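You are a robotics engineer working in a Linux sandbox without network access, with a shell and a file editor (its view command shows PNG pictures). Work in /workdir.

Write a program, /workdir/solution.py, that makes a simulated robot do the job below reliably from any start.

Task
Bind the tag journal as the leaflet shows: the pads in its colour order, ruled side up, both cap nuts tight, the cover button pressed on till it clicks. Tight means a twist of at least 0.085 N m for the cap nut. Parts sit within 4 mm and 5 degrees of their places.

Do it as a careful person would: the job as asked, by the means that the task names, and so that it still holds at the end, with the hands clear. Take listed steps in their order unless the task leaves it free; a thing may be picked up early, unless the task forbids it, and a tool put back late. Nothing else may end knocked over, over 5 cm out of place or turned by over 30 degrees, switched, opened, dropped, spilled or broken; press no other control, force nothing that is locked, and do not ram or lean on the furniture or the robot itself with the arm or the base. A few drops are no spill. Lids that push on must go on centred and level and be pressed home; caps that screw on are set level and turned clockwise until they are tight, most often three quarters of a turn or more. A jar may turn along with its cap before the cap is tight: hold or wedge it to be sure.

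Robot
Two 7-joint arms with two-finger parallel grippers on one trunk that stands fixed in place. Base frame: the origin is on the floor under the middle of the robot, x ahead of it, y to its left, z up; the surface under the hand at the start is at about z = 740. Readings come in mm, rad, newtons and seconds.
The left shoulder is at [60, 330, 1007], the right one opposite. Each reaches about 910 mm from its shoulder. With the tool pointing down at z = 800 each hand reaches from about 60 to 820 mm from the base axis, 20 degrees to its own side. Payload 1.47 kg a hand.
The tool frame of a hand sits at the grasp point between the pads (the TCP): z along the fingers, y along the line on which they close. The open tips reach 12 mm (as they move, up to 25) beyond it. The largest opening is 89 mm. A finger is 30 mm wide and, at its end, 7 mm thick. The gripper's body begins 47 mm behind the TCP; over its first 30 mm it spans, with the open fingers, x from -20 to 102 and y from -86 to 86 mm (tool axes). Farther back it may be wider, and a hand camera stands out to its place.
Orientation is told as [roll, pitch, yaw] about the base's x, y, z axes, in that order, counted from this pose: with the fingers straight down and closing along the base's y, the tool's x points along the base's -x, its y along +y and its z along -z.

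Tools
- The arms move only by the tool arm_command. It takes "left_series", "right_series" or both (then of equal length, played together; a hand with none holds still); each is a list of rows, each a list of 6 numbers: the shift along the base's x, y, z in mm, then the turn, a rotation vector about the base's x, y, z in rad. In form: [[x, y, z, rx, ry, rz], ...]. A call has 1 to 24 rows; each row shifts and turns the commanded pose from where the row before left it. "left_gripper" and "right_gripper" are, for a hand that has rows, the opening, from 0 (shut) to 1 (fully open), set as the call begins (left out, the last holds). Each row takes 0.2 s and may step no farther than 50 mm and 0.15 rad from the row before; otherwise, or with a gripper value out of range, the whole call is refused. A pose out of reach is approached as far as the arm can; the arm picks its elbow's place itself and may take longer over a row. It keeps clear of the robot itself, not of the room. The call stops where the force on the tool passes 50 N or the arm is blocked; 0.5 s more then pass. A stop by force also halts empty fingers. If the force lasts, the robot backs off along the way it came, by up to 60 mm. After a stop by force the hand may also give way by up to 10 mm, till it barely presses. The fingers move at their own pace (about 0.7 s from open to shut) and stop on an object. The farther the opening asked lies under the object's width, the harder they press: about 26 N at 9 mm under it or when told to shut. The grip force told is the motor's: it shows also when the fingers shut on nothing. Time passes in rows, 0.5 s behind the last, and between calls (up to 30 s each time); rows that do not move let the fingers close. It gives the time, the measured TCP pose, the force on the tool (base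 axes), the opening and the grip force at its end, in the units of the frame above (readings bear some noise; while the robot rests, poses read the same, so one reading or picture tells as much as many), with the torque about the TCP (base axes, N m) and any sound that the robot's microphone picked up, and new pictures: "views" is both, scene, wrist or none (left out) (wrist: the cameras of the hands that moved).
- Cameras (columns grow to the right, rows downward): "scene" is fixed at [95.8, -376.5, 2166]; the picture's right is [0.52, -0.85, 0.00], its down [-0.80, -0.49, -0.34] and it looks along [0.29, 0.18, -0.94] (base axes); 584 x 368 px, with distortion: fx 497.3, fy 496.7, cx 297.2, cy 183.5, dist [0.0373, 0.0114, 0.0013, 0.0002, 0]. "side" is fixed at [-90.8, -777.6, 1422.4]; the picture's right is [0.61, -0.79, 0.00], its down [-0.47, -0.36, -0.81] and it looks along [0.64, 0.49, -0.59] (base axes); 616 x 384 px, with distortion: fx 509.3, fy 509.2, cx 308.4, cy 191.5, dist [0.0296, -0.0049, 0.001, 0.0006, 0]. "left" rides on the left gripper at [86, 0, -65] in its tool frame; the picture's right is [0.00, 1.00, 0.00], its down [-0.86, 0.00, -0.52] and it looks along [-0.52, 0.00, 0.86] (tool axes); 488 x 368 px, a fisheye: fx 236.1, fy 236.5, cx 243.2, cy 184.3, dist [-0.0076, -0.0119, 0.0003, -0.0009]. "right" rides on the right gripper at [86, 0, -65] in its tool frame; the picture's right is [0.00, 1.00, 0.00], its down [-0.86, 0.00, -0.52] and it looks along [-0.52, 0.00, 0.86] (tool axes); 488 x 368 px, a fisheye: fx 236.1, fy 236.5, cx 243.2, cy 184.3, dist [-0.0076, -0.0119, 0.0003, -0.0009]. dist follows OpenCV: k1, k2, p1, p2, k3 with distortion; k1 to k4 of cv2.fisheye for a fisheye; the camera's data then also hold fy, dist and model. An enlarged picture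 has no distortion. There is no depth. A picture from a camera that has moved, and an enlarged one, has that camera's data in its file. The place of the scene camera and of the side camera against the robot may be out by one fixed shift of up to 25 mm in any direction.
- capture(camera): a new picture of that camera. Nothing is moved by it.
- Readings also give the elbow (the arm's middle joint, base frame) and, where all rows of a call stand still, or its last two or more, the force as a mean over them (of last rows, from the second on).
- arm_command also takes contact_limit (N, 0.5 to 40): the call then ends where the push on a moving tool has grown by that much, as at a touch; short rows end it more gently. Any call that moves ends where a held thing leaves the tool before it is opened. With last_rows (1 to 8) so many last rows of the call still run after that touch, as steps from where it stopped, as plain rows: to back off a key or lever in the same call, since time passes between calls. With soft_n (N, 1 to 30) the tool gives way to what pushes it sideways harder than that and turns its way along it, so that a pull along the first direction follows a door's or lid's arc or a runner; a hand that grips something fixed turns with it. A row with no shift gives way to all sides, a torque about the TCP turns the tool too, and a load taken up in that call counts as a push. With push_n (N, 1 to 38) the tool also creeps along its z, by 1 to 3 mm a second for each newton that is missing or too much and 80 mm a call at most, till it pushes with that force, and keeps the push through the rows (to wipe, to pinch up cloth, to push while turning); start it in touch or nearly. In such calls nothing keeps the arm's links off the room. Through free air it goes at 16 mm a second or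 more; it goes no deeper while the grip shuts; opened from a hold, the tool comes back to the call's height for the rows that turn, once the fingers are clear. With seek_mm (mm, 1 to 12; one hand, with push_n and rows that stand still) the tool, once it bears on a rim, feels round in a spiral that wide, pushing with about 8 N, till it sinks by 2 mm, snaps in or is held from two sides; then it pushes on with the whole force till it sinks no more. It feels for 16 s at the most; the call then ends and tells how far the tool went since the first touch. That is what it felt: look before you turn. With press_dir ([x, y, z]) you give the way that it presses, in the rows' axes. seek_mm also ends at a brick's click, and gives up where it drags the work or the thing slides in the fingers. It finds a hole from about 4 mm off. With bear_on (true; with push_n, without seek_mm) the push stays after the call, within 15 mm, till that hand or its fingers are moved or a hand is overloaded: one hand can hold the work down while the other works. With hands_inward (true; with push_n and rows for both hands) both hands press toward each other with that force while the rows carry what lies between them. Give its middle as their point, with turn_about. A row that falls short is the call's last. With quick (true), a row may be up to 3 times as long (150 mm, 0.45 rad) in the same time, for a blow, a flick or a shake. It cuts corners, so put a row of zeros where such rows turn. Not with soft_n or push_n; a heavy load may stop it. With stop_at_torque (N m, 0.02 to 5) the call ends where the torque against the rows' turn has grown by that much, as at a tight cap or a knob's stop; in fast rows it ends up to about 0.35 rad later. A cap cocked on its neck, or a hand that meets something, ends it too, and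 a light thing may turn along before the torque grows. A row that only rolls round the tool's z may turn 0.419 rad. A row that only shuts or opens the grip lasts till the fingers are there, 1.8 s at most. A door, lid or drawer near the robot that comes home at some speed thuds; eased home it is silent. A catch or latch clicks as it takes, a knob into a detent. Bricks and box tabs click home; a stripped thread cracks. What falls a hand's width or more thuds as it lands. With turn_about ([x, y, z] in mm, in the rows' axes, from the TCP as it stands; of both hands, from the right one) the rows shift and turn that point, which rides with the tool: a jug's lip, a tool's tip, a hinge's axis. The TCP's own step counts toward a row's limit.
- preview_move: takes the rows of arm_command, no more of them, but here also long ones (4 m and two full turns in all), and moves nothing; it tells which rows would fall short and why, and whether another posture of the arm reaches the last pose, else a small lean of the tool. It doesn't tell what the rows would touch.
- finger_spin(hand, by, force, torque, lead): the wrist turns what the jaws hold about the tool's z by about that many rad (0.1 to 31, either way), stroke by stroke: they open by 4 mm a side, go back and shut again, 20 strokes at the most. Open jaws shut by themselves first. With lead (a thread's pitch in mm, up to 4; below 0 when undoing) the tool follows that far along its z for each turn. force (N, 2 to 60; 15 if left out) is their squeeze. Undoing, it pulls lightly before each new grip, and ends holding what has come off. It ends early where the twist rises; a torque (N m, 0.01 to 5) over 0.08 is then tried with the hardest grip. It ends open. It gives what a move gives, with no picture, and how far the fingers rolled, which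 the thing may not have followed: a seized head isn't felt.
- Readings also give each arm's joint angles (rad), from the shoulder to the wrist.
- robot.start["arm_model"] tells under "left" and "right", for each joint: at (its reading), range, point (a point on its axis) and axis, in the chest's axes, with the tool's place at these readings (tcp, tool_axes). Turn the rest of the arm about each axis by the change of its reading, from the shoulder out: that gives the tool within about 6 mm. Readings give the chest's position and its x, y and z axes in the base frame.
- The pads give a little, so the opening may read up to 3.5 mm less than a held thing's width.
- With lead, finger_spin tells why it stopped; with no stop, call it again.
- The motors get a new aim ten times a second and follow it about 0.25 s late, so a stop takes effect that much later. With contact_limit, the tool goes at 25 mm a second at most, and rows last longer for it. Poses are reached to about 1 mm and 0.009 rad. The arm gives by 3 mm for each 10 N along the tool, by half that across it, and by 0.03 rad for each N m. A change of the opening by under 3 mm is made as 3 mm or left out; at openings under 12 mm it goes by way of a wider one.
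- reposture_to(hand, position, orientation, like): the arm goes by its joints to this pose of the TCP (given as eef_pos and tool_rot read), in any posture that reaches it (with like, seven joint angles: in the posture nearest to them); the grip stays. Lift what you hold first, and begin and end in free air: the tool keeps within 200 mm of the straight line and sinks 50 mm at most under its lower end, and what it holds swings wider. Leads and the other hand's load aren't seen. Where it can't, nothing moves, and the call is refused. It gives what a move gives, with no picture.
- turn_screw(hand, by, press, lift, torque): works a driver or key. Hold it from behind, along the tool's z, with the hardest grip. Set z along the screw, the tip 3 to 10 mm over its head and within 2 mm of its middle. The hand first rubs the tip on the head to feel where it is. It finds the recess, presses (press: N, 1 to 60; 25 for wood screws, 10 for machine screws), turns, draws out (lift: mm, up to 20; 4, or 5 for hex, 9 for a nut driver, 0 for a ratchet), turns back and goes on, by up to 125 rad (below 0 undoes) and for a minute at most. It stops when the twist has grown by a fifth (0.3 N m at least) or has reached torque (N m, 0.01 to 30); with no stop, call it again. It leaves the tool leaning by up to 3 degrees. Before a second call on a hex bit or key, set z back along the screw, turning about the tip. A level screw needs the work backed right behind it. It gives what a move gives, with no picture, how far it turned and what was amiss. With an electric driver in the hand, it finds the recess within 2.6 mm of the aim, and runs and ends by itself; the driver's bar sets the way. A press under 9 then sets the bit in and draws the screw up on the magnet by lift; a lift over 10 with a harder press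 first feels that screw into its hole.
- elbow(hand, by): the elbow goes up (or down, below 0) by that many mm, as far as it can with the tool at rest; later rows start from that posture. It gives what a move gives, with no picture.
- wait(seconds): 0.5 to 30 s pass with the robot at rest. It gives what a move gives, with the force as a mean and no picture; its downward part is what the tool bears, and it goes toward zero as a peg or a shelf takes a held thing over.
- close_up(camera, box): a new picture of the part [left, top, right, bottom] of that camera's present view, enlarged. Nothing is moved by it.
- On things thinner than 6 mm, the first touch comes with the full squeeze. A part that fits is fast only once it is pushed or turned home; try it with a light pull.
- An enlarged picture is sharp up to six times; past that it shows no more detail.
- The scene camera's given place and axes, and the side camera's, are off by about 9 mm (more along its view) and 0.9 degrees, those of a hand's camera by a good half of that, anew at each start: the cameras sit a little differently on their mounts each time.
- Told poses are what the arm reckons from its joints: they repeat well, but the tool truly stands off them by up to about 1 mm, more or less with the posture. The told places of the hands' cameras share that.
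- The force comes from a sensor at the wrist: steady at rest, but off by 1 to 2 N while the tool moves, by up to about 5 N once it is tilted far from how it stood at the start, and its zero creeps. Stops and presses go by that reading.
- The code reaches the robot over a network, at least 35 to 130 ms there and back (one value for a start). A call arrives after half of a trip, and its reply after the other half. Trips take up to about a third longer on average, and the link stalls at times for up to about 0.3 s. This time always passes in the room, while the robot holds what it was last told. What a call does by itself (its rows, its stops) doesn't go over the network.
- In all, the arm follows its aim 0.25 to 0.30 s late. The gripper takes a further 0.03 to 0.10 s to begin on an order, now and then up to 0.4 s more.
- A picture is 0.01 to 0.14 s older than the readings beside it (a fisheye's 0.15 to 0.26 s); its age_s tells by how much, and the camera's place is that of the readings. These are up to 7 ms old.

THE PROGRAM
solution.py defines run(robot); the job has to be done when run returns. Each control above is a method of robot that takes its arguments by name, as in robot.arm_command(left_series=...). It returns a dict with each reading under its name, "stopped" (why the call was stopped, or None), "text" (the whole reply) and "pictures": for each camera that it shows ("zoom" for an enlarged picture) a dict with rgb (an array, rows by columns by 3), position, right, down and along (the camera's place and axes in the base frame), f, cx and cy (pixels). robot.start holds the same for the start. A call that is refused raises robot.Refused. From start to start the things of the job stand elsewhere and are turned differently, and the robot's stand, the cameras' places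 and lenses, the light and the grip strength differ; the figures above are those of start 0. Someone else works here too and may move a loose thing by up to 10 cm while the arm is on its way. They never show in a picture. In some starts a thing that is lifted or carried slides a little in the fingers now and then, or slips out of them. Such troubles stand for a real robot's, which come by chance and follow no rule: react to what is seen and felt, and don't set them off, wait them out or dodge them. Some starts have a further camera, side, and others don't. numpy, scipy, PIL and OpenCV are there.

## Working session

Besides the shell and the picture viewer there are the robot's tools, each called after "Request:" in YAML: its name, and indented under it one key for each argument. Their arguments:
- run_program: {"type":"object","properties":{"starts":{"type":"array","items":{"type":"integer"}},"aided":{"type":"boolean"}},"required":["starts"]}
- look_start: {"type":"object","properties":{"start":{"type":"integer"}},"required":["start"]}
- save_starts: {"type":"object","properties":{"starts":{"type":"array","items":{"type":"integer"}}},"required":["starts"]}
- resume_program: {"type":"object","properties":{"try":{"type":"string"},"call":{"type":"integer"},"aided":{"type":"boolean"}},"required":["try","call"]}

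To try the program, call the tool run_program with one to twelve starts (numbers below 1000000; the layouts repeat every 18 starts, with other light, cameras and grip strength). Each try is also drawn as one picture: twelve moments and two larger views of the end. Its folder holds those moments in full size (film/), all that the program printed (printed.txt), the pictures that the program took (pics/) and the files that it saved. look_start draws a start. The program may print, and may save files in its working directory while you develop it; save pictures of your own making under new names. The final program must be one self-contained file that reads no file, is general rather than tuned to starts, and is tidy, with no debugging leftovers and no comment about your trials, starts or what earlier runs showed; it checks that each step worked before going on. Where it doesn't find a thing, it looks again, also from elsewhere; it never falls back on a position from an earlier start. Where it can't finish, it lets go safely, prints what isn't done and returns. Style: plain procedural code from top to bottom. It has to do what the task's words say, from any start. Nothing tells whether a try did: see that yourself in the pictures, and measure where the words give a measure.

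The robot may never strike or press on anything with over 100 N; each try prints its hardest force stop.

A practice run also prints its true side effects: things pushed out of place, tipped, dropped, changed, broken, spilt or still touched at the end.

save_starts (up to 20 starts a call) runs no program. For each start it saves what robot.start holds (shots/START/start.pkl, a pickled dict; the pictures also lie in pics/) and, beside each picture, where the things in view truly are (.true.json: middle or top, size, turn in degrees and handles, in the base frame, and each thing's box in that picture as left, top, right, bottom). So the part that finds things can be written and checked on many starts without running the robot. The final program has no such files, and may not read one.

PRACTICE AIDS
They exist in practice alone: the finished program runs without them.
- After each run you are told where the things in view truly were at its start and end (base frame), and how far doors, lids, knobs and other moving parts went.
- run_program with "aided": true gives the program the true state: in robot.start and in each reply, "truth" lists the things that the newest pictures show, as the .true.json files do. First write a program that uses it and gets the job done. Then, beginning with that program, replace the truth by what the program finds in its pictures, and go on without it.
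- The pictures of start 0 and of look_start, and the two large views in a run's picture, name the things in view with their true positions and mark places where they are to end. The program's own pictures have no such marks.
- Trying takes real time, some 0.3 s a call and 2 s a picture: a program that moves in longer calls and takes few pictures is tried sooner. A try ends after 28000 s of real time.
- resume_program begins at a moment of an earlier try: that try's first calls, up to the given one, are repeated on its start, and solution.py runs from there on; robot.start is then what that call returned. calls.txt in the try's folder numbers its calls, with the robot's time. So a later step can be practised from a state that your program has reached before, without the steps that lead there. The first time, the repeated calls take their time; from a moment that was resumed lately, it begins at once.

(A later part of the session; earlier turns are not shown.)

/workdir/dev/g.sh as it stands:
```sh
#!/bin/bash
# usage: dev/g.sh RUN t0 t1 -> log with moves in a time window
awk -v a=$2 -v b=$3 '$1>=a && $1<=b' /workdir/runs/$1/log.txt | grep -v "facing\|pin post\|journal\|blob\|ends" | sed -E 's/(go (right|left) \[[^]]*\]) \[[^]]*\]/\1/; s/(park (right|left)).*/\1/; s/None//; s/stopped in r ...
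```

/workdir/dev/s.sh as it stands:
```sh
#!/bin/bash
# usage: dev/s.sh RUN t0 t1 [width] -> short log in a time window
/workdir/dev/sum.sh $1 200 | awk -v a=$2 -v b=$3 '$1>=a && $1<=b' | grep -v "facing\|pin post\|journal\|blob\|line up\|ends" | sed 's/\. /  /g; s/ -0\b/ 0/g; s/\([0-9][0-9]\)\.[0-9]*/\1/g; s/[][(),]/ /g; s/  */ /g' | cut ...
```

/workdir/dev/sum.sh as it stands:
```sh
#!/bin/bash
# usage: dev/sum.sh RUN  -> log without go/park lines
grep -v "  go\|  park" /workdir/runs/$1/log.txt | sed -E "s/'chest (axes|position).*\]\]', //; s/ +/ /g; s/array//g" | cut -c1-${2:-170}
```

Request:
run_program:
  starts: [2016,2017,2018,2019,2020,2021,2022,2023,2024,2025,2026,2027]

```text
start 2016: the program ran to its end; ended at 1108 s after 514 calls; force stops 0; side effects: none; picture: runs/048_start2016/film.png
truly, at the start (base frame, mm): paper pad middle [437.0, 167.0, 757.0], turned -89.0 degrees; paper pad middle [467.0, -391.0, 757.0], turned -92.0 degrees; paper pad middle [449.0, -9.0, 757.0], turned -86.0 degrees; paper pad middle [433.0, 255.0, 757.0], turned -89.0 degrees; paper pad middle [460.0, -567.0, 757.0], turned -92.0 degrees; paper pad middle [472.0, -304.0, 757.0], turned -91.0 degrees; paper pad middle [441.0, 79.0, 757.0], turned -89.0 degrees; cover board middle [463.0, -479.0, 758.0], turned -92.0 degrees; binding strip middle [753.0, 178.0, 756.0], turned -126.0 degrees; cap nut middle [676.0, -216.0, 747.0], turned -22.0 degrees; cap nut middle [710.0, -657.0, 747.0], turned 145.0 degrees; cover button middle [747.0, -202.0, 746.0], turned -111.0 degrees; back board middle [565.0, -150.0, 783.0], turned -90.0 degrees; paper rest middle [438.0, 123.0, 747.0], turned -88.0 degrees; paper rest middle [462.0, -435.0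, 747.0], turned -92.0 degrees; fittings board middle [732.0, 150.0, 747.0], turned -126.0 degrees
truly, at the end (base frame, mm): paper pad middle [566.0, -150.0, 759.0], turned -90.0 degrees; paper pad middle [567.0, -150.0, 765.0], turned -91.0 degrees; paper pad middle [566.0, -150.0, 771.0], turned -91.0 degrees; paper pad middle [566.0, -150.0, 777.0], turned -90.0 degrees; paper pad middle [567.0, -149.0, 783.0], turned -90.0 degrees; paper pad middle [567.0, -149.0, 789.0], turned -90.0 degrees; paper pad middle [566.0, -149.0, 795.0], turned -90.0 degrees; cover board middle [565.0, -149.0, 802.0], turned -91.0 degrees; binding strip middle [627.0, -149.0, 804.0], turned -90.0 degrees; cap nut middle [627.0, -168.0, 814.0], turned -13.0 degrees; cap nut middle [628.0, -132.0, 814.0], turned -122.0 degrees; cover button middle [530.0, -149.0, 808.0], turned -157.0 degrees; paper rest middle [462.0, -435.0, 747.0], turned -92.0 degrees; fittings board middle [697.0, -450.0, 743.0], turned -90.0 degrees
The journal is bound.

start 2017: the program ran to its end; ended at 1023 s after 413 calls; force stops 0; side effects: none; picture: runs/048_start2017/film.png
truly, at the start (base frame, mm): paper pad middle [486.0, 195.0, 757.0], turned -74.0 degrees; paper pad middle [577.0, -328.0, 757.0], turned -87.0 degrees; paper pad middle [543.0, 29.0, 757.0], turned -71.0 degrees; paper pad middle [460.0, 279.0, 757.0], turned -74.0 degrees; paper pad middle [585.0, -503.0, 757.0], turned -87.0 degrees; paper pad middle [575.0, -240.0, 757.0], turned -86.0 degrees; paper pad middle [513.0, 111.0, 757.0], turned -74.0 degrees; cover board middle [580.0, -416.0, 758.0], turned -87.0 degrees; binding strip middle [715.0, 280.0, 756.0], turned -86.0 degrees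; cap nut middle [677.0, -13.0, 747.0], turned 15.0 degrees; cap nut middle [388.0, -411.0, 747.0], turned 78.0 degrees; cover button middle [682.0, -187.0, 746.0], turned 13.0 degrees; back board middle [565.0, -100.0, 783.0], turned -90.0 degrees; paper rest middle [498.0, 153.0, 747.0], turned -73.0 degrees; paper rest middle [575.0, -372.0, 747.0], turned -87.0 degrees; fittings board middle [717.0, 245.0, 747.0], turned -86.0 degrees
truly, at the end (base frame, mm): paper pad middle [566.0, -100.0, 759.0], turned -90.0 degrees; paper pad middle [567.0, -100.0, 765.0], turned -90.0 degrees; paper pad middle [566.0, -100.0, 771.0], turned -90.0 degrees; paper pad middle [566.0, -100.0, 777.0], turned -90.0 degrees; paper pad middle [567.0, -100.0, 783.0], turned -91.0 degrees; paper pad middle [566.0, -100.0, 789.0], turned -91.0 degrees; paper pad middle [566.0, -100.0, 795.0], turned -91.0 degrees; cover board middle [565.0, -100.0, 802.0], turned -91.0 degrees; binding strip middle [628.0, -100.0, 804.0], turned 90.0 degrees; cap nut middle [628.0, -82.0, 814.0], turned -31.0 degrees; cap nut middle [627.0, -118.0, 814.0], turned 72.0 degrees; cover button middle [530.0, -99.0, 808.0], turned 13.0 degrees; paper rest middle [575.0, -372.0, 747.0], turned -87.0 degrees; fittings board middle [697.0, -400.0, 743.0], turned -90.0 degrees
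The journal is bound.

start 2018: the program ran to its end; ended at 1032 s after 429 calls; force stops 0; side effects: none; picture: runs/048_start2018/film.png
truly, at the start (base frame, mm): paper pad middle [521.0, 2.0, 757.0], turned -83.0 degrees; paper pad middle [517.0, -517.0, 757.0], turned -75.0 degrees; paper pad middle [551.0, -172.0, 757.0], turned -80.0 degrees; paper pad middle [508.0, 89.0, 757.0], turned -83.0 degrees; paper pad middle [564.0, -687.0, 757.0], turned -75.0 degrees; paper pad middle [495.0, -432.0, 757.0], turned -73.0 degrees; paper pad middle [534.0, -85.0, 757.0], turned -83.0 degrees; cover board middle [540.0, -602.0, 758.0], turned -75.0 degrees; binding strip middle [667.0, 38.0, 756.0], turned -75.0 degrees; cap nut middle [760.0, -254.0, 747.0], turned -98.0 degrees; cap nut middle [807.0, -626.0, 747.0], turned -116.0 degrees; cover button middle [713.0, -417.0, 746.0], turned 145.0 degrees; back board middle [615.0, -300.0, 783.0], turned -90.0 degrees; paper rest middle [526.0, -42.0, 747.0], turned -81.0 degrees; fittings board middle [676.0, 4.0, 747.0], turned -75.0 degrees
truly, at the end (base frame, mm): paper pad middle [617.0, -299.0, 759.0], turned -90.0 degrees; paper pad middle [616.0, -299.0, 765.0], turned -91.0 degrees; paper pad middle [617.0, -299.0, 771.0], turned -91.0 degrees; paper pad middle [617.0, -298.0, 777.0], turned -90.0 degrees; paper pad middle [617.0, -298.0, 783.0], turned -91.0 degrees; paper pad middle [616.0, -298.0, 789.0], turned -91.0 degrees; paper pad middle [616.0, -298.0, 795.0], turned -91.0 degrees; cover board middle [615.0, -300.0, 802.0], turned -90.0 degrees; binding strip middle [677.0, -299.0, 804.0], turned -90.0 degrees; cap nut middle [678.0, -317.0, 814.0], turned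 91.0 degrees; cap nut middle [678.0, -281.0, 814.0], turned -55.0 degrees; cover button middle [580.0, -300.0, 808.0], turned 163.0 degrees; paper rest middle [525.0, -560.0, 747.0], turned -75.0 degrees; back board middle [616.0, -299.0, 783.0], turned -90.0 degrees
The journal is bound.

start 2019: the program ran to its end; ended at 935 s after 381 calls; force stops 0; side effects: none; picture: runs/048_start2019/film.png
truly, at the start (base frame, mm): paper pad middle [457.0, 99.0, 757.0], turned -73.0 degrees; paper pad middle [504.0, -418.0, 757.0], turned -83.0 degrees; paper pad middle [516.0, -67.0, 757.0], turned -71.0 degrees; paper pad middle [430.0, 182.0, 757.0], turned -73.0 degrees; paper pad middle [524.0, -593.0, 757.0], turned -83.0 degrees; paper pad middle [496.0, -330.0, 757.0], turned -82.0 degrees; paper pad middle [485.0, 15.0, 757.0], turned -73.0 degrees; cover board middle [513.0, -505.0, 758.0], turned -83.0 degrees; binding strip middle [665.0, 31.0, 756.0], turned -80.0 degrees; cap nut middle [717.0, -122.0, 747.0], turned 1.0 degrees; cap nut middle [701.0, -306.0, 747.0], turned 178.0 degrees; cover button middle [729.0, -261.0, 746.0], turned 125.0 degrees; paper rest middle [470.0, 56.0, 747.0], turned -72.0 degrees; back board middle [565.0, -200.0, 783.0], turned -90.0 degrees; fittings board middle [672.0, -4.0, 747.0], turned -80.0 degrees; paper rest middle [505.0, -462.0, 747.0], turned -83.0 degrees
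truly, at the end (base frame, mm): paper pad middle [566.0, -199.0, 759.0], turned -90.0 degrees; paper pad middle [567.0, -198.0, 765.0], turned -90.0 degrees; paper pad middle [566.0, -198.0, 771.0], turned -90.0 degrees; paper pad middle [566.0, -198.0, 777.0], turned -90.0 degrees; paper pad middle [567.0, -198.0, 783.0], turned -90.0 degrees; paper pad middle [566.0, -198.0, 789.0], turned -90.0 degrees; paper pad middle [566.0, -198.0, 795.0], turned -90.0 degrees; cover board middle [565.0, -198.0, 802.0], turned -90.0 degrees; binding strip middle [628.0, -198.0, 804.0], turned -91.0 degrees; cap nut middle [628.0, -217.0, 814.0], turned -64.0 degrees; cap nut middle [628.0, -181.0, 814.0], turned 164.0 degrees; cover button middle [530.0, -198.0, 808.0], turned -13.0 degrees; paper rest middle [505.0, -462.0, 747.0], turned -83.0 degrees; fittings board middle [697.0, -500.0, 743.0], turned -90.0 degrees
The journal is bound.

start 2020: the program ran to its end; ended at 1368 s after 632 calls; force stops 0; side effects: none; picture: runs/048_start2020/film.png
truly, at the start (base frame, mm): paper pad middle [434.0, 86.0, 757.0], turned -91.0 degrees; paper pad middle [531.0, -419.0, 757.0], turned -89.0 degrees; paper pad middle [438.0, -90.0, 757.0], turned -89.0 degrees; paper pad middle [434.0, 174.0, 757.0], turned -91.0 degrees; paper pad middle [533.0, -595.0, 757.0], turned -89.0 degrees; paper pad middle [532.0, -331.0, 757.0], turned -88.0 degrees; paper pad middle [434.0, -2.0, 757.0], turned -91.0 degrees; cover board middle [531.0, -507.0, 758.0], turned -89.0 degrees; binding strip middle [598.0, 190.0, 756.0], turned -75.0 degrees; cap nut middle [726.0, -51.0, 747.0], turned -33.0 degrees; cap nut middle [681.0, -376.0, 747.0], turned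 147.0 degrees; cover button middle [768.0, -533.0, 746.0], turned -59.0 degrees; back board middle [565.0, -200.0, 783.0], turned -90.0 degrees; paper rest middle [432.0, 42.0, 747.0], turned -90.0 degrees; fittings board middle [608.0, 156.0, 747.0], turned -75.0 degrees; paper rest middle [528.0, -463.0, 747.0], turned -89.0 degrees
truly, at the end (base frame, mm): paper pad middle [566.0, -199.0, 759.0], turned -90.0 degrees; paper pad middle [566.0, -199.0, 765.0], turned -91.0 degrees; paper pad middle [566.0, -199.0, 771.0], turned -91.0 degrees; paper pad middle [566.0, -199.0, 777.0], turned -91.0 degrees; paper pad middle [566.0, -199.0, 783.0], turned -91.0 degrees; paper pad middle [566.0, -199.0, 789.0], turned -91.0 degrees; paper pad middle [566.0, -199.0, 795.0], turned -91.0 degrees; cover board middle [565.0, -199.0, 802.0], turned -90.0 degrees; binding strip middle [627.0, -199.0, 804.0], turned -90.0 degrees; cap nut middle [628.0, -217.0, 814.0], turned 11.0 degrees; cap nut middle [628.0, -181.0, 814.0], turned 128.0 degrees; cover button middle [530.0, -199.0, 808.0], turned 33.0 degrees; paper rest middle [528.0, -463.0, 747.0], turned -89.0 degrees; fittings board middle [697.0, -500.0, 743.0], turned -90.0 degrees
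first cap nut: the fingers lost it
button: the fingers did not close on it
The journal is bound.

start 2021: the program ran to its end; ended at 1045 s after 449 calls; force stops 0; side effects: none; picture: runs/048_start2021/film.png
truly, at the start (base frame, mm): paper pad middle [470.0, 62.0, 757.0], turned -74.0 degrees; paper pad middle [612.0, -496.0, 757.0], turned -102.0 degrees; paper pad middle [525.0, -106.0, 757.0], turned -72.0 degrees; paper pad middle [445.0, 146.0, 757.0], turned -74.0 degrees; paper pad middle [574.0, -668.0, 757.0], turned -102.0 degrees; paper pad middle [633.0, -411.0, 757.0], turned -101.0 degrees; paper pad middle [496.0, -23.0, 757.0], turned -74.0 degrees; cover board middle [593.0, -582.0, 758.0], turned -102.0 degrees; binding strip middle [699.0, 100.0, 756.0], turned -68.0 degrees; cap nut middle [803.0, -51.0, 747.0], turned -53.0 degrees; cap nut middle [765.0, -445.0, 747.0], turned -149.0 degrees; cover button middle [760.0, -272.0, 746.0], turned 49.0 degrees; paper rest middle [481.0, 19.0, 747.0], turned -73.0 degrees; back board middle [615.0, -250.0, 783.0], turned -90.0 degrees; fittings board middle [712.0, 68.0, 747.0], turned -68.0 degrees
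truly, at the end (base frame, mm): paper pad middle [616.0, -249.0, 759.0], turned -91.0 degrees; paper pad middle [616.0, -250.0, 765.0], turned -90.0 degrees; paper pad middle [617.0, -249.0, 771.0], turned -91.0 degrees; paper pad middle [616.0, -250.0, 777.0], turned -91.0 degrees; paper pad middle [616.0, -250.0, 783.0], turned -90.0 degrees; paper pad middle [617.0, -249.0, 789.0], turned -91.0 degrees; paper pad middle [617.0, -249.0, 795.0], turned -91.0 degrees; cover board middle [616.0, -250.0, 802.0], turned -91.0 degrees; binding strip middle [678.0, -250.0, 804.0], turned -91.0 degrees; cap nut middle [677.0, -268.0, 814.0], turned -155.0 degrees; cap nut middle [678.0, -232.0, 814.0], turned -82.0 degrees; cover button middle [581.0, -250.0, 808.0], turned 143.0 degrees; paper rest middle [599.0, -538.0, 747.0], turned -102.0 degrees
button: the fingers did not close on it
The journal is bound.

start 2022: the program ran to its end; ended at 1093 s after 454 calls; force stops 0; side effects: none; picture: runs/048_start2022/film.png
truly, at the start (base frame, mm): paper pad middle [518.0, 132.0, 757.0], turned -66.0 degrees; paper pad middle [510.0, -423.0, 757.0], turned -82.0 degrees; paper pad middle [596.0, -26.0, 757.0], turned -64.0 degrees; paper pad middle [481.0, 212.0, 757.0], turned -66.0 degrees; paper pad middle [534.0, -597.0, 757.0], turned -82.0 degrees; paper pad middle [500.0, -336.0, 757.0], turned -81.0 degrees; paper pad middle [555.0, 52.0, 757.0], turned -66.0 degrees; cover board middle [521.0, -510.0, 758.0], turned -82.0 degrees; binding strip middle [734.0, 80.0, 756.0], turned -64.0 degrees; cap nut middle [733.0, -263.0, 747.0], turned 43.0 degrees; cover button middle [792.0, -244.0, 746.0], turned -138.0 degrees;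 back board middle [615.0, -200.0, 783.0], turned -90.0 degrees; paper rest middle [535.0, 92.0, 747.0], turned -65.0 degrees; paper rest middle [512.0, -467.0, 747.0], turned -82.0 degrees; fittings board middle [749.0, 48.0, 747.0], turned -64.0 degrees
truly, at the end (base frame, mm): paper pad middle [616.0, -200.0, 759.0], turned -90.0 degrees; paper pad middle [617.0, -201.0, 765.0], turned -90.0 degrees; paper pad middle [617.0, -201.0, 771.0], turned -90.0 degrees; paper pad middle [617.0, -201.0, 777.0], turned -90.0 degrees; paper pad middle [617.0, -201.0, 783.0], turned -90.0 degrees; paper pad middle [616.0, -201.0, 789.0], turned -90.0 degrees; paper pad middle [617.0, -201.0, 795.0], turned -90.0 degrees; cover board middle [616.0, -201.0, 802.0], turned -90.0 degrees; binding strip middle [677.0, -201.0, 804.0], turned 90.0 degrees; cap nut middle [678.0, -218.0, 814.0], turned 29.0 degrees; cover button middle [581.0, -201.0, 808.0], turned -74.0 degrees; paper rest middle [512.0, -467.0, 747.0], turned -82.0 degrees
pad 1: stopped in row 14 (right hand): the held thing left the tool
pad 7: stopped in row 6 (right hand): the held thing left the tool
strip: stopped in row 3 (right hand): the held thing left the tool
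The journal is bound.

start 2023: the program ran to its end; ended at 1020 s after 426 calls; force stops 0; side effects: none; picture: runs/048_start2023/film.png
truly, at the start (base frame, mm): paper pad middle [493.0, 117.0, 757.0], turned -101.0 degrees; paper pad middle [492.0, -409.0, 757.0], turned -112.0 degrees; paper pad middle [467.0, -58.0, 757.0], turned -98.0 degrees; paper pad middle [507.0, 203.0, 757.0], turned -101.0 degrees; paper pad middle [425.0, -572.0, 757.0], turned -112.0 degrees; paper pad middle [528.0, -329.0, 757.0], turned -111.0 degrees; paper pad middle [478.0, 30.0, 757.0], turned -101.0 degrees; cover board middle [458.0, -491.0, 758.0], turned -112.0 degrees; binding strip middle [635.0, 40.0, 756.0], turned -61.0 degrees; cap nut middle [687.0, -197.0, 747.0], turned -116.0 degrees; cap nut middle [702.0, -99.0, 747.0], turned -156.0 degrees; cover button middle [668.0, -622.0, 750.0], turned -80.0 degrees; back board middle [565.0, -200.0, 783.0], turned -90.0 degrees; paper rest middle [484.0, 74.0, 747.0], turned -100.0 degrees; paper rest middle [472.0, -449.0, 747.0], turned -112.0 degrees; fittings board middle [652.0, 9.0, 747.0], turned -61.0 degrees
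truly, at the end (base frame, mm): paper pad middle [566.0, -200.0, 759.0], turned -90.0 degrees; paper pad middle [566.0, -199.0, 765.0], turned -90.0 degrees; paper pad middle [566.0, -200.0, 771.0], turned -90.0 degrees; paper pad middle [567.0, -200.0, 777.0], turned -90.0 degrees; paper pad middle [566.0, -200.0, 783.0], turned -90.0 degrees; paper pad middle [567.0, -200.0, 789.0], turned -90.0 degrees; paper pad middle [566.0, -199.0, 795.0], turned -91.0 degrees; cover board middle [566.0, -200.0, 802.0], turned -91.0 degrees; binding strip middle [628.0, -201.0, 804.0], turned -91.0 degrees; cap nut middle [628.0, -182.0, 814.0], turned -127.0 degrees; cap nut middle [628.0, -218.0, 814.0], turned 170.0 degrees; cover button middle [531.0, -199.0, 808.0], turned -148.0 degrees; paper rest middle [472.0, -449.0, 747.0], turned -112.0 degrees; fittings board middle [679.0, -541.0, 743.0], turned -79.0 degrees
pad 1: stopped in row 14 (right hand): the held thing left the tool
pad 4: stopped in row 12 (right hand): the held thing left the tool
pad 7: stopped in row 11 (right hand): the held thing left the tool
The journal is bound.

start 2024: the program ran to its end; ended at 1192 s after 519 calls; force stops 0; side effects: none; picture: runs/048_start2024/film.png
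truly, at the start (base frame, mm): paper pad middle [539.0, 222.0, 757.0], turned -86.0 degrees; paper pad middle [427.0, -313.0, 757.0], turned -84.0 degrees; paper pad middle [559.0, 47.0, 757.0], turned -84.0 degrees; paper pad middle [531.0, 310.0, 757.0], turned -86.0 degrees; paper pad middle [446.0, -488.0, 757.0], turned -84.0 degrees; paper pad middle [419.0, -226.0, 757.0], turned -83.0 degrees; paper pad middle [547.0, 134.0, 757.0], turned -86.0 degrees; cover board middle [436.0, -401.0, 758.0], turned -84.0 degrees; binding strip middle [737.0, 181.0, 756.0], turned -97.0 degrees; cap nut middle [841.0, 245.0, 747.0], turned 147.0 degrees; cap nut middle [649.0, -233.0, 747.0], turned 18.0 degrees; cover button middle [610.0, -195.0, 746.0], turned 167.0 degrees; paper rest middle [541.0, 178.0, 747.0], turned -85.0 degrees; back board middle [565.0, -100.0, 783.0], turned -90.0 degrees
truly, at the end (base frame, mm): paper pad middle [567.0, -99.0, 759.0], turned -90.0 degrees; paper pad middle [566.0, -99.0, 765.0], turned -91.0 degrees; paper pad middle [566.0, -99.0, 771.0], turned -90.0 degrees; paper pad middle [566.0, -99.0, 777.0], turned -90.0 degrees; paper pad middle [567.0, -98.0, 783.0], turned -91.0 degrees; paper pad middle [566.0, -98.0, 789.0], turned -91.0 degrees; paper pad middle [567.0, -98.0, 795.0], turned -91.0 degrees; cover board middle [566.0, -98.0, 802.0], turned -91.0 degrees; binding strip middle [628.0, -99.0, 804.0], turned 90.0 degrees; cap nut middle [628.0, -82.0, 814.0], turned 121.0 degrees; cap nut middle [627.0, -118.0, 814.0], turned -13.0 degrees; cover button middle [531.0, -98.0, 808.0], turned -134.0 degrees; paper rest middle [428.0, -357.0, 747.0], turned -84.0 degrees; fittings board middle [697.0, -400.0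, 743.0], turned -90.0 degrees
pad 1: stopped in row 10 (right hand): the held thing left the tool
pad 3: stopped in row 7 (right hand): the held thing left the tool
pad 7: stopped in row 7 (right hand): the held thing left the tool
strip: the fingers did not close on it
The journal is bound.

start 2025: the program ran to its end; ended at 1011 s after 423 calls; force stops 0; side effects: none; picture: runs/048_start2025/film.png
truly, at the start (base frame, mm): paper pad middle [491.0, 92.0, 757.0], turned -77.0 degrees; paper pad middle [573.0, -402.0, 757.0], turned -101.0 degrees; paper pad middle [540.0, -77.0, 757.0], turned -74.0 degrees; paper pad middle [469.0, 177.0, 757.0], turned -77.0 degrees; paper pad middle [539.0, -575.0, 757.0], turned -101.0 degrees; paper pad middle [592.0, -316.0, 757.0], turned -100.0 degrees; paper pad middle [514.0, 7.0, 757.0], turned -77.0 degrees; cover board middle [556.0, -488.0, 758.0], turned -101.0 degrees; binding strip middle [762.0, 108.0, 756.0], turned -63.0 degrees; cap nut middle [698.0, -198.0, 747.0], turned -135.0 degrees; cap nut middle [742.0, -156.0, 747.0], turned 163.0 degrees; cover button middle [726.0, -365.0, 746.0], turned 39.0 degrees; paper rest middle [501.0, 49.0, 747.0], turned -75.0 degrees; paper rest middle [561.0, -444.0, 747.0], turned -101.0 degrees
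truly, at the end (base frame, mm): paper pad middle [566.0, -200.0, 759.0], turned -90.0 degrees; paper pad middle [566.0, -200.0, 765.0], turned -90.0 degrees; paper pad middle [567.0, -200.0, 771.0], turned -90.0 degrees; paper pad middle [567.0, -200.0, 777.0], turned -90.0 degrees; paper pad middle [566.0, -200.0, 783.0], turned -90.0 degrees; paper pad middle [567.0, -200.0, 789.0], turned -90.0 degrees; paper pad middle [566.0, -200.0, 795.0], turned -90.0 degrees; cover board middle [566.0, -199.0, 802.0], turned -90.0 degrees; binding strip middle [628.0, -200.0, 804.0], turned -90.0 degrees; cap nut middle [628.0, -218.0, 814.0], turned 176.0 degrees; cap nut middle [628.0, -182.0, 814.0], turned 105.0 degrees; cover button middle [531.0, -199.0, 808.0], turned 83.0 degrees; paper rest middle [561.0, -444.0, 747.0], turned -101.0 degrees; fittings board middle [697.0, -500.0, 743.0], turned -90.0 degrees
second cap nut: it does not sit in the fingers as it should
The journal is bound.

start 2026: the program ran to its end; ended at 1142 s after 476 calls; force stops 0; side effects: none; picture: runs/048_start2026/film.png
truly, at the start (base frame, mm): paper pad middle [541.0, 174.0, 757.0], turned -87.0 degrees; paper pad middle [463.0, -358.0, 757.0], turned -95.0 degrees; paper pad middle [558.0, -1.0, 757.0], turned -85.0 degrees; paper pad middle [534.0, 262.0, 757.0], turned -87.0 degrees; paper pad middle [449.0, -534.0, 757.0], turned -95.0 degrees; paper pad middle [472.0, -271.0, 757.0], turned -93.0 degrees; paper pad middle [548.0, 87.0, 757.0], turned -87.0 degrees; cover board middle [455.0, -446.0, 758.0], turned -95.0 degrees; binding strip middle [669.0, 184.0, 756.0], turned -95.0 degrees; cap nut middle [794.0, 95.0, 747.0], turned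 -79.0 degrees; cap nut middle [681.0, -290.0, 747.0], turned -100.0 degrees; cover button middle [802.0, -484.0, 746.0], turned -20.0 degrees; back board middle [565.0, -150.0, 783.0], turned -90.0 degrees; paper rest middle [543.0, 130.0, 747.0], turned -86.0 degrees; fittings board middle [666.0, 149.0, 747.0], turned -95.0 degrees; paper rest middle [456.0, -402.0, 747.0], turned -95.0 degrees
truly, at the end (base frame, mm): paper pad middle [566.0, -150.0, 759.0], turned -90.0 degrees; paper pad middle [566.0, -150.0, 765.0], turned -90.0 degrees; paper pad middle [566.0, -150.0, 771.0], turned -90.0 degrees; paper pad middle [566.0, -150.0, 777.0], turned -90.0 degrees; paper pad middle [567.0, -149.0, 783.0], turned -90.0 degrees; paper pad middle [566.0, -150.0, 789.0], turned -90.0 degrees; paper pad middle [567.0, -150.0, 795.0], turned -90.0 degrees; cover board middle [566.0, -149.0, 802.0], turned -90.0 degrees; binding strip middle [628.0, -150.0, 804.0], turned -90.0 degrees; cap nut middle [628.0, -132.0, 814.0], turned 178.0 degrees; cap nut middle [628.0, -168.0, 814.0], turned -119.0 degrees; cover button middle [531.0, -149.0, 808.0], turned 15.0 degrees; paper rest middle [456.0, -402.0, 747.0], turned -95.0 degrees; fittings board middle [697.0, -450.0, 743.0], turned -90.0 degrees
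The journal is bound.

start 2027: the program ran to its end; ended at 1073 s after 418 calls; force stops 0; side effects: none; picture: runs/048_start2027/film.png
truly, at the start (base frame, mm): paper pad middle [508.0, 129.0, 757.0], turned -82.0 degrees; paper pad middle [583.0, -418.0, 757.0], turned -97.0 degrees; paper pad middle [541.0, -43.0, 757.0], turned -79.0 degrees; paper pad middle [493.0, 216.0, 757.0], turned -82.0 degrees; paper pad middle [562.0, -593.0, 757.0], turned -97.0 degrees; paper pad middle [595.0, -331.0, 757.0], turned -96.0 degrees; paper pad middle [522.0, 43.0, 757.0], turned -82.0 degrees; cover board middle [572.0, -506.0, 758.0], turned -97.0 degrees; binding strip middle [777.0, 126.0, 756.0], turned -118.0 degrees; cap nut middle [648.0, -112.0, 747.0], turned -140.0 degrees; cap nut middle [515.0, -714.0, 747.0], turned 20.0 degrees; cover button middle [707.0, -287.0, 746.0], turned -30.0 degrees; back board middle [565.0, -200.0, 783.0], turned -90.0 degrees; paper rest middle [514.0, 86.0, 747.0], turned -80.0 degrees; paper rest middle [574.0, -461.0, 747.0], turned -97.0 degrees; leaflet middle [880.0, -228.0, 873.0], turned -90.0 degrees
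truly, at the end (base frame, mm): paper pad middle [566.0, -200.0, 759.0], turned -90.0 degrees; paper pad middle [566.0, -200.0, 765.0], turned -90.0 degrees; paper pad middle [566.0, -200.0, 771.0], turned -90.0 degrees; paper pad middle [566.0, -200.0, 777.0], turned -90.0 degrees; paper pad middle [567.0, -200.0, 783.0], turned -90.0 degrees; paper pad middle [566.0, -200.0, 789.0], turned -90.0 degrees; paper pad middle [566.0, -200.0, 795.0], turned -90.0 degrees; cover board middle [566.0, -198.0, 802.0], turned -92.0 degrees; binding strip middle [628.0, -200.0, 804.0], turned -89.0 degrees; cap nut middle [628.0, -218.0, 814.0], turned -98.0 degrees; cap nut middle [628.0, -182.0, 814.0], turned 52.0 degrees; cover button middle [531.0, -197.0, 808.0], turned -1.0 degrees; paper rest middle [574.0, -461.0, 747.0], turned -97.0 degrees; fittings board middle [697.0, -500.0, 743.0], turned -90.0 degrees
second cap nut: stopped in row 7 (right hand): the held thing left the tool
The journal is bound.
```

```bash
cd /workdir && grep -h "seated nut" runs/048*/log.txt | cut -c1-90; for r in 2020; do t=$(grep "SETBACK" runs/048_start$r/log.txt | head -1 | cut -d' ' -f1); dev/s.sh 048_start$r $((t-45)) $((t+330)) 210; done
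```

```text
864 seated nut [ 0.02  0.66 -1.8   0.    0.    0.  ] [0.52 0.93 0.93]
1071 seated nut [ 1.49 -0.69 -1.5   0.    0.    0.  ] [0.47 0.97 0.97]
765 seated nut [-0.47 -1.28 -1.03  0.    0.    0.  ] [0.53 0.98 0.98]
985 seated nut [-0.14  0.05 -1.13  0.    0.    0.  ] [0.78 0.97 0.97]
749 seated nut [-0.44 -0.34 -2.48  0.    0.    0.  ] [0.98 0.98 0.5 ]
999 seated nut [-0.4   0.07 -0.98  0.    0.    0.  ] [0.48 0.95 0.97]
687 seated nut [-0.21 -0.37 -2.86  0.    0.    0.  ] [1.   1.   0.43]
894 seated nut [ 0.39  0.98 -1.39  0.    0.    0.  ] [0.42 0.98 0.98]
920 seated nut [ 0.37 -0.35 -1.42  0.    0.    0.  ] [0.5  0.88 0.5 ]
1282 seated nut [ 0.17  0.16 -1.1   0.    0.    0.  ] [0.47 1.   1.  ]
716 seated nut [-0.27 -0.26 -1.06  0.    0.    0.  ] [0.38 0.95 0.95]
957 seated nut [-0.27 -0.1  -0.8   0.    0.    0.  ] [0.57 1.   1.  ]
810 seated nut [ 0.13  0.45 -2.56  0.    0.    0.  ] [0.93 0.92 0.37]
1029 seated nut [-0.06  0.33 -2.39  0.    0.    0.  ] [0.98 0.98 0.32]
740 seated nut [ 0.33  0.34 -0.77  0.    0.    0.  ] [0.53 0.83 0.82]
952 seated nut [-0.3  -0.02 -0.57  0.    0.    0.  ] [0.28 1.   1.  ]
939 seated nut [-0.82 -0.52 -0.63  0.    0.    0.  ] [0.43 1.   1.  ]
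1159 seated nut [ 0.26 -0.85 -0.03  0.    0.    0.  ] [0.47 0.98 1.  ]
722 seated nut [-0.15  0.09 -2.16  0.    0.    0.  ] [0.85 0.83 0.45]
973 seated nut [-0.57 -0.48 -1.11  0.    0.    0.  ] [0.45 0.97 0.97]
854 seated nut [-0.31  0.12 -0.94  0.    0.    0.  ] [0.58 1.   1.  ]
1076 seated nut [-0.27  0.16 -0.84  0.    0.    0.  ] [0.47 1.   1.  ]
756 seated nut [-0.05  0.69 -1.25  0.    0.    0.  ] [0.52 0.98 0.97]
1040 seated nut [ 0.06  0.81 -1.06  0.    0.    0.  ] [0.48 0.98 0.98]
680 spin 0.1 626 -182 834 -2.58 0 0.01 0.1 'fingers rolled: 12' 'strokes: 5' 
680 SETBACK first cap nut the fingers lost it
690 inspect first cap nut 627 -179 815 621 -165 815 0 0.36 649 -234 759 0 0.18 543 -166 815 0 0.1 
692 inspect first cap nut 621 -165 815 620 -162 815 0 0.39 541 -163 815 0 0.14 517 -162 759 0 0.06 
697 inspect first cap nut 649 -234 759 516 -233 759 0 0.51 647 -236 815 0 0.31 646 -182 748 0 0.27 
702 inspect first cap nut 516 -233 759 499 -234 815 0 0.38 
709 inspect first cap nut 725 -50 748 618 -159 759 0 0.03 
713 inspect first cap nut 681 -374 748 681 -374 748 0 0.87 
715 stance nut 0.0 0.11 681 -374 754 0 0 0 
715 measure nut 681 -374 753 0 0 0 1. 
715 grasp nut 0.01 right 681 -374 769 0 0 0 True
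723 pick nut right 681 -374 769 0 0 0 0.47 14
726 in hand nut 0.55 0.71 -16 0 0 0.01 0.11 0.64 0.79 0 0 0.01 0.93 
729 lower 3.12 True
734 in hand nut 0.85 0.75 -17 0 0 0.01 -0.3 0.04 0.08 0 0 0 0.95 
740 lower 2.24 True
742 nut pushed 628 -181 840 0 0 0 -0.7 0.4 3.0 
785 spin 0.1 627 -181 834 -2.58 0 0.01 0.1 'fingers rolled: 12' 'strokes: 5' 
834 spin 0.1 626 -182 834 -2.02 0 0.01 0.0 'fingers rolled: 12' 'strokes: 5' 
881 spin 0.1 627 -182 834 -1.46 0.01 0.01 0.0 'fingers rolled: 12' 'strokes: 5' 
896 spin 0.1 626 -182 835 -2.1 0 0 0.1 'fingers rolled: 1.047' 'strokes: 3' 'stopped: the twist at the wrist rose to the torque asked for' 
918 spin 0.15 626 -181 837 -2.34 0 0 0.1 'fingers rolled: 0.908' 'strokes: 3' 'stopped: the twist at the wrist rose to the torque asked for' 
920 seated nut 0.37 0.35 -1.42 0 0 0 0.5 0.88 0.5 
920 PART second cap nut
931 inspect second cap nut 725 -50 748 618 -159 759 0 0.04 
935 inspect second cap nut 681 -374 748 
938 inspect second cap nut 529 -227 815 494 -233 748 0 0.48 611 -234 815 0 0.15 642 -236 759 0 0.05 
940 inspect second cap nut 494 -233 759 496 -233 748 0 0.38 482 -210 748 0 0.37 483 -186 759 0 0.26 
943 stance nut 0.0 0.06 502 -233 754 0 0 0 
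943 measure nut 500 -232 770 0 0 0 0.4 0.41 0.44 0.44 
946 inspect second cap nut 615 -228 815 539 -232 815 0 0.31 516 -233 759 0 0.22 492 -233 748 0 0.01 
948 inspect second cap nut 615 -169 815 618 -163 815 0 0.36 540 -164 815 0 0.18 517 -163 759 0 0.07 
953 inspect second cap nut 639 -189 815 645 -222 815 0 0.26 
991 inspect second cap nut 785 -219 748 785 -219 748 0 0.73 
994 stance upturned nut 0.0 0.49 785 -220 757 0 0 0 
994 grasp upturned nut 7.73 right 773 -220 775 0 0.9 0 False
1002 pick upturned nut right 773 -220 775 0 0.9 0 -1.03 14
1008 aside right 610 -71 767 0.7 0.9 0 6.36
```

View /workdir/runs/048_start2022/film.png

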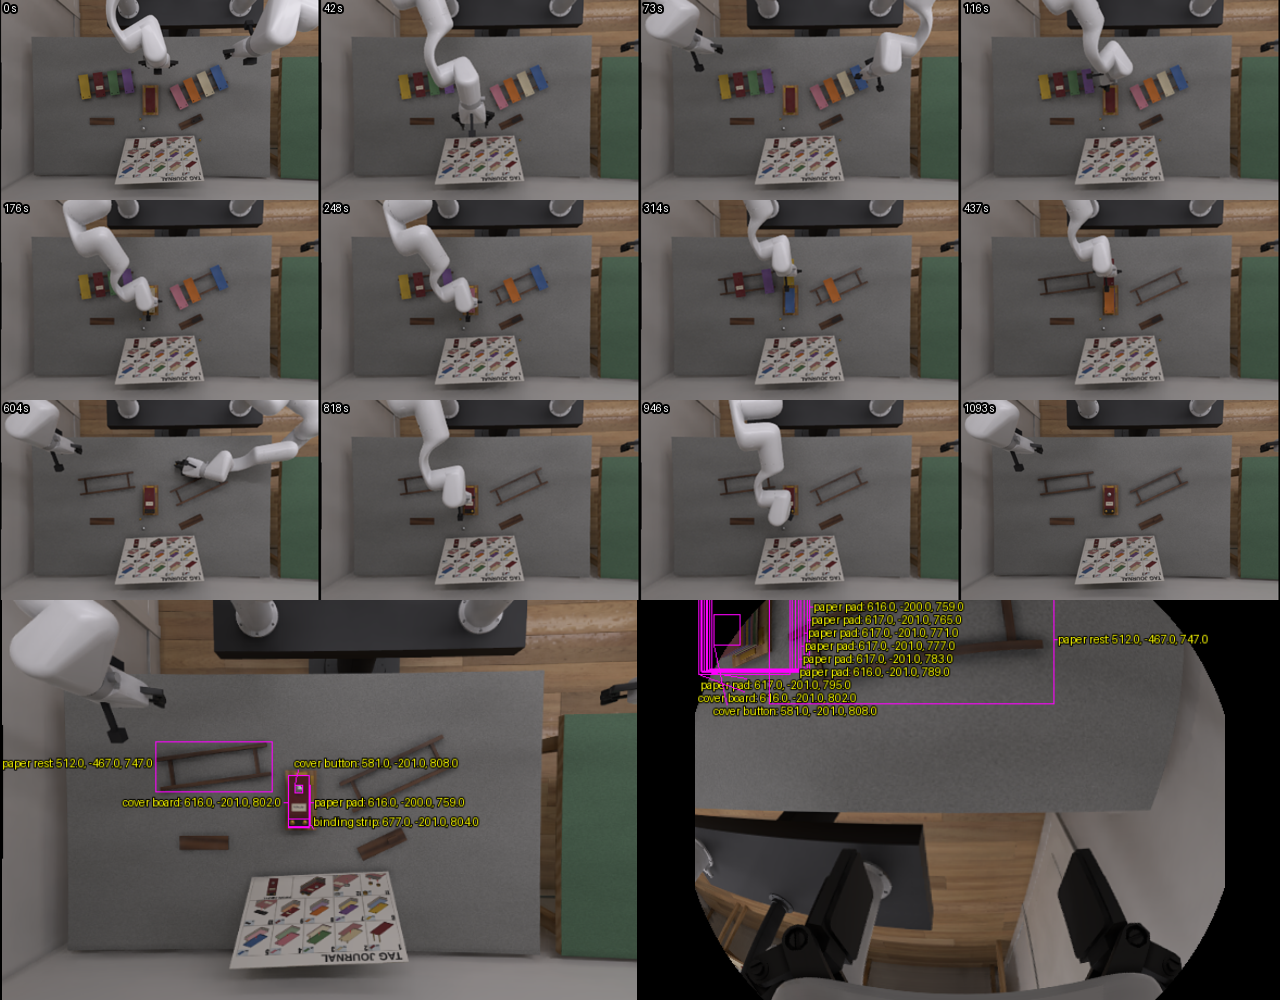

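```bash
cd /workdir && dev/g.sh 048_start2020 600 684 200; echo; grep -h "lower\|nut pushed" runs/048*/log.txt | awk '/lower/{l=$0} /nut pushed/{print l, $0}' | sed 's/[][,]/ /g; s/  */ /g' | cut -c1-120
```

```text
600 go right 620.9 -19.7 772.3 0.7 0.3 0 14.1 -0.1 0.4 1.5 TOUCH 
600 aside right 620.51 -20.26 768.56 0.7 0.3 0 3.74
601 go right 621 -19.6 772.3 0.7 0.3 0 14.1 0.1 0.2 1.2 
602 go right 621 -19.6 772.3 0.7 0.3 0 24.0 0.0 0.2 1.1 
603 go right 620.5 -19.2 798.5 0.7 0.3 0 24.0 0.0 0.2 1.1 
604 go right 620.9 -20.2 875.3 0.7 0.3 0 88.8 0.0 0.2 1.2 
606 go right 620.6 -19.3 935.4 0.7 0.3 0 88.8 0.0 0.2 1.0 
609 park right
614 go right 560.6 -53.4 837.5 0.51 0.25 0 88.8 -0.2 0.1 0.8 
614 inspect first cap nut 620 -20 748. array 620 -18 748 0 0.78 array 649 -154 748 0 0.04 array 525 -144 759 0 0.06 
617 go right 522.7 -15.1 838.2 0.51 0.25 0 88.8 -0.1 0.1 0.8 
617 stance nut 0.0 0.01 620.12 -17.93 755.13 0 0 0 
617 measure nut 620.21 -17.95 752.46 0 0 0 1. 
617 grasp nut 0.0 right 620.21 -17.95 769.27 0.52 0 0 True
620 go right 620 -18.2 818.6 0.52 0 0 26.4 0.0 0.0 0.8 
623 go right 620.6 -17.8 768.6 0.52 0 0 26.4 0.0 0.0 0.8 
624 go right 620.8 -18.1 768.8 0.53 0 0 13.5 0.1 0.0 0.8 
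624 pick nut right 620.21 -17.95 769.27 0.52 0 0 0.67 13.5
628 go right 628.4 -180 859.4 0 0 0 13.5 -0.1 0.0 0.6 
628 in hand nut 0.96 1.01 -16.45 0 0 0 -0.52 0.62 0.65 0 0 0 0.97 
629 go right 628.6 -179.8 849.3 0 0 0 13.5 -0.1 0.0 0.5 
629 line up -0.25 0.18 8.85 0 0 0. 
630 go right 628.6 -180.7 840.4 0 0 0 13.5 -0.8 -1.2 -2.4 TOUCH 
630 lower 0.05 True
632 nut pushed 630.4 -179 843.5 0 0 0 -0.9 0.5 4.2 
634 go right 629.4 -179.9 840.1 0 0 0 21.9 -0.1 0.1 0.7 
634 go right 626.8 -180.2 834.5 0 0 0 21.9 -0.1 0.0 0.8 
680 spin 0.1 626.4 -182.6 834.7 -2.58 0 0.01 0.1 'chest axes: 1.0 0.0 0.0 0.0 1.0 0.0 0.0 0.0 1.0 ' 'fingers rolled: 12.008' 'strokes: 5' 
680 SETBACK first cap nut the fingers lost it
682 go right 626.6 -182.1 934.7 -2.58 0 0.01 12.9 0.0 0.0 0.6 

682 lower -0.34 True 683 nut pushed 626.2 -130.9 840.1 0. 0. -0. -3.0 -1.1 4.5 
896 lower -0.76 True 897 nut pushed 626.7 -167.9 840.2 0.01 -0. -0. -3.1 -0.3 5.5 
584 lower 0.12 True 586 nut pushed 628.4 -81.2 840.2 0. 0. -0. -4.3 -2.4 5.2 
796 lower -0.24 True 798 nut pushed 628.7 -118.4 839.6 0. -0. -0. -2.2 -0.8 4.9 
566 lower 0.21 True 568 nut pushed 678.5 -281.3 841.2 -0. -0.01 0. -3.1 -0.6 5.1 
818 lower 0.36 True 820 nut pushed 677.4 -317.8 840.7 -0. 0. -0. -3.5 -1.3 5.0 
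497 lower -0.52 True 499 nut pushed 627.4 -180.9 840.8 -0. -0. -0. -3.9 -2.7 5.6 
717 lower -0.6 True 718 nut pushed 627. -217.8 840.2 -0. 0. 0. -1.0 -1.5 4.6 
630 lower -0.05 True 632 nut pushed 630.4 -179. 843.5 0. 0. 0. -0.9 -0.5 4.2 
740 lower 2.24 True 742 nut pushed 628.2 -181. 840.6 0. 0. 0. -0.7 -0.4 3.0 
1102 lower 0.05 True 1104 nut pushed 627.4 -216.9 840.8 -0. 0.01 0. -0.9 -0.7 4.7 
542 lower -0.25 True 544 nut pushed 677.3 -231.1 840.4 0.01 0. -0. -2.7 -0.6 5.0 
780 lower -0.11 True 782 nut pushed 677.5 -267.8 840.9 0.01 0. 0. -2.9 -0.2 4.6 
635 lower -1.75 True 637 nut pushed 678.8 -182.9 839.5 -0.01 -0. 0. -1.7 0.7 4.8 
855 lower -2.49 True 856 nut pushed 677.4 -218.7 840. 0. -0. -0. -2.3 -0.8 4.7 
554 lower 0.17 True 556 nut pushed 628.2 -182.4 840.4 -0. 0. -0. -0.8 0.3 4.5 
773 lower 0.06 True 775 nut pushed 626.9 -218.4 840.7 -0.01 -0. 0. -0.6 0.8 4.6 
758 lower 0.1 True 760 nut pushed 628. -81.2 840.5 -0. 0. -0. -2.1 -1.8 4.5 
980 lower 1.01 True 982 nut pushed 628. -117.4 840.2 -0. 0. -0. -0.7 -1.6 4.2 
550 lower -0.42 True 552 nut pushed 627.4 -181.2 841. 0. -0. -0. -2.9 -1.1 5.3 
796 lower -0.53 True 798 nut pushed 626.6 -218. 840.3 -0. 0. 0. -3.0 -0.5 5.1 
679 lower -0.59 True 680 nut pushed 628.5 -131.8 840.9 -0. -0. 0. -3.2 0.2 4.4 
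895 lower -0.2 True 897 nut pushed 628.4 -168.4 840.7 0. 0. 0. -2.3 0.0 4.6 
546 lower -0.52 True 548 nut pushed 627.6 -182.3 840.1 -0.01 0. -0. -3.4 -0.5 5.1 
858 lower -0.29 True 860 nut pushed 627.2 -218.2 840.7 0. 0. -0. -2.8 -0.2 4.9 
```

```bash
cd /workdir && for r in 2016 2017 2018 2019 2020 2021 2022 2024; do grep -h -B3 -A2 "nut pushed" runs/048_start$r/log.txt | grep "go \|pushed" | sed -E 's/(go (right|left) \[[^]]*\]) \[[^]]*\]/\1/; s/None//; s/stopped in row.*/TOUCH/; s/[][,]/ /g; s/go right//; s/  */ /g' | awk '/pushed/{printf "P %s %s %s F %s %s %s | ", $4,$5,$6,$10,$11,$12; next} {printf "%s %s %s F %s %s %s | ", $2,$3,$4,$9,$10,$11; n++; if(n%3==0) print ""}'; done
```

```text
625.9 -131.1 840.2 F -0.5 0.2 -0.5 | P 626.2 -130.9 840.1 F -3.0 -1.1 4.5 | 626.1 -131. 840.2 F -0.5 0.3 -0.7 | 626.2 -130.3 832.8 F -0.7 0.3 -0.6 | 
626.3 -168. 840.3 F -0.7 0.4 -0.2 | P 626.7 -167.9 840.2 F -3.1 -0.3 5.5 | 626.7 -167.8 840.3 F -1.0 0.3 -0.8 | 624.9 -168.3 832.6 F -0.9 0.4 -0.9 | 
628.1 -81.5 840.7 F -0.2 -0.5 -2.5 | P 628.4 -81.2 840.2 F -4.3 -2.4 5.2 | 628.3 -81.4 840.4 F -0.2 -0.3 -0.1 | 628.2 -81.5 831.9 F 0.3 -0.2 0.1 | 
628.7 -118.4 839.7 F 0.1 0.0 0.3 | P 628.7 -118.4 839.6 F -2.2 -0.8 4.9 | 628.7 -118.3 839.7 F 0.2 -0.2 -0.2 | 628.6 -117.9 832.6 F 0.2 -0.2 -0.3 | 
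678.5 -281.4 841.3 F -0.5 -0.3 0.3 | P 678.5 -281.3 841.2 F -3.1 -0.6 5.1 | 678.5 -281.4 841.3 F -0.2 0.0 0.1 | 677.9 -280.5 833.7 F 0.1 -0.4 0.0 | 
676.2 -317.7 841.3 F -0.6 -0.2 -2.7 | P 677.4 -317.8 840.7 F -3.5 -1.3 5.0 | 677.4 -317.8 840.8 F -0.7 -0.4 -0.3 | 675.4 -316.9 832.2 F -0.3 -0.6 0.8 | 
627.3 -181.2 840.9 F -0.7 -1.0 0.1 | P 627.4 -180.9 840.8 F -3.9 -2.7 5.6 | 627.3 -181.2 840.9 F -0.3 -0.2 -0.1 | 628.3 -180.1 833.6 F -0.1 -0.1 -0.1 | 
626.9 -218.1 840.3 F 0.0 -0.1 0.4 | P 627. -217.8 840.2 F -1.0 -1.5 4.6 | 627. -217.7 840.3 F -0.2 0.0 -0.3 | 626.3 -217.4 832.6 F 0.0 -0.2 -0.3 | 
628.6 -180.7 840.4 F -0.8 -1.2 -2.4 | P 630.4 -179. 843.5 F -0.9 -0.5 4.2 | 629.4 -179.9 840.1 F -0.1 0.1 0.7 | 626.8 -180.2 834.5 F -0.1 0.0 0.8 | 
628.4 -181.5 843.3 F -0.7 -0.3 0.8 | P 628.2 -181. 840.6 F -0.7 -0.4 3.0 | 628.3 -180.9 839.2 F -0.1 0.0 0.6 | 627. -180.8 835.2 F -0.1 0.0 0.7 | 
627.4 -217.1 840.8 F 0.7 0.2 1.2 | P 627.4 -216.9 840.8 F -0.9 -0.7 4.7 | 627.5 -217. 840.8 F 0.2 -0.1 0.7 | 626.7 -216.6 833.3 F 0.1 0.0 0.7 | 
677.2 -231.2 840.5 F -0.1 0.1 0.4 | P 677.3 -231.1 840.4 F -2.7 -0.6 5.0 | 677.2 -231.2 840.5 F -0.1 0.1 -0.1 | 678. -231.1 833. F -0.2 0.0 -0.1 | 
677.4 -267.8 841. F -0.1 0.2 0.2 | P 677.5 -267.8 840.9 F -2.9 -0.2 4.6 | 677.4 -267.8 841.1 F -0.2 0.2 -0.4 | 677.9 -267.5 833.4 F -0.1 0.3 -0.6 | 
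678.8 -182.9 839.6 F 0.1 -0.2 0.5 | P 678.8 -182.9 839.5 F -1.7 0.7 4.8 | 678.8 -182.9 839.6 F -0.2 -0.1 0.1 | 678.7 -184. 832.5 F 0.3 0.0 0.1 | 
677.3 -218.7 840.1 F 0.1 -0.2 0.8 | P 677.4 -218.7 840. F -2.3 -0.8 4.7 | 677.3 -218.7 840.1 F 0.4 -0.1 0.0 | 677.9 -219.7 832.8 F 0.2 0.4 0.3 | 
627.9 -81.4 840.6 F 0.5 -0.4 1.3 | P 628. -81.2 840.5 F -2.1 -1.8 4.5 | 627.9 -81.4 840.6 F 0.4 -0.1 0.8 | 627.9 -79.8 833.7 F 0.1 0.2 0.4 | 
627.1 -116.9 841.5 F 0.3 -0.4 -1.8 | P 628. -117.4 840.2 F -0.7 -1.6 4.2 | 628. -117.4 840.2 F 0.3 0.0 0.5 | 626.4 -115.6 833.5 F 0.3 0.1 0.4 | 
```

```bash
cd /workdir; dev/s.sh 048_start2020 555 604 200
```

```text
558 lower -1.18 True
565 inspect strip 628 -197 810 628 -199 810 0.05 0.69 635 -257 756 -1.52 0.38 
567 measure strip 628 -197 804 0.01 0.05 0.04 0.96 
567 seated strip 0.15 0.28 -2.44 0.01 0 0.04 
567 PART first cap nut
575 square 566 -198 780 0 0 0 566 -198 781 0 0 0 56 0.7 -1.5 1.4 
584 inspect first cap nut 725 -50 748 725 -50 748 0 0.81 618 -159 759 0 0.05 
587 stance nut 0.0 0.09 725 -50 754 0 0 0 
587 measure nut 725 -50 752 0 0 0 0.97 
587 grasp nut 2.61 right 726 -49 772 0.52 0.3 0 False
594 pick nut right 726 -49 772 0.52 0.3 0 0.63 14
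600 aside right 620 -20 768 0.7 0.3 0 3.74
```

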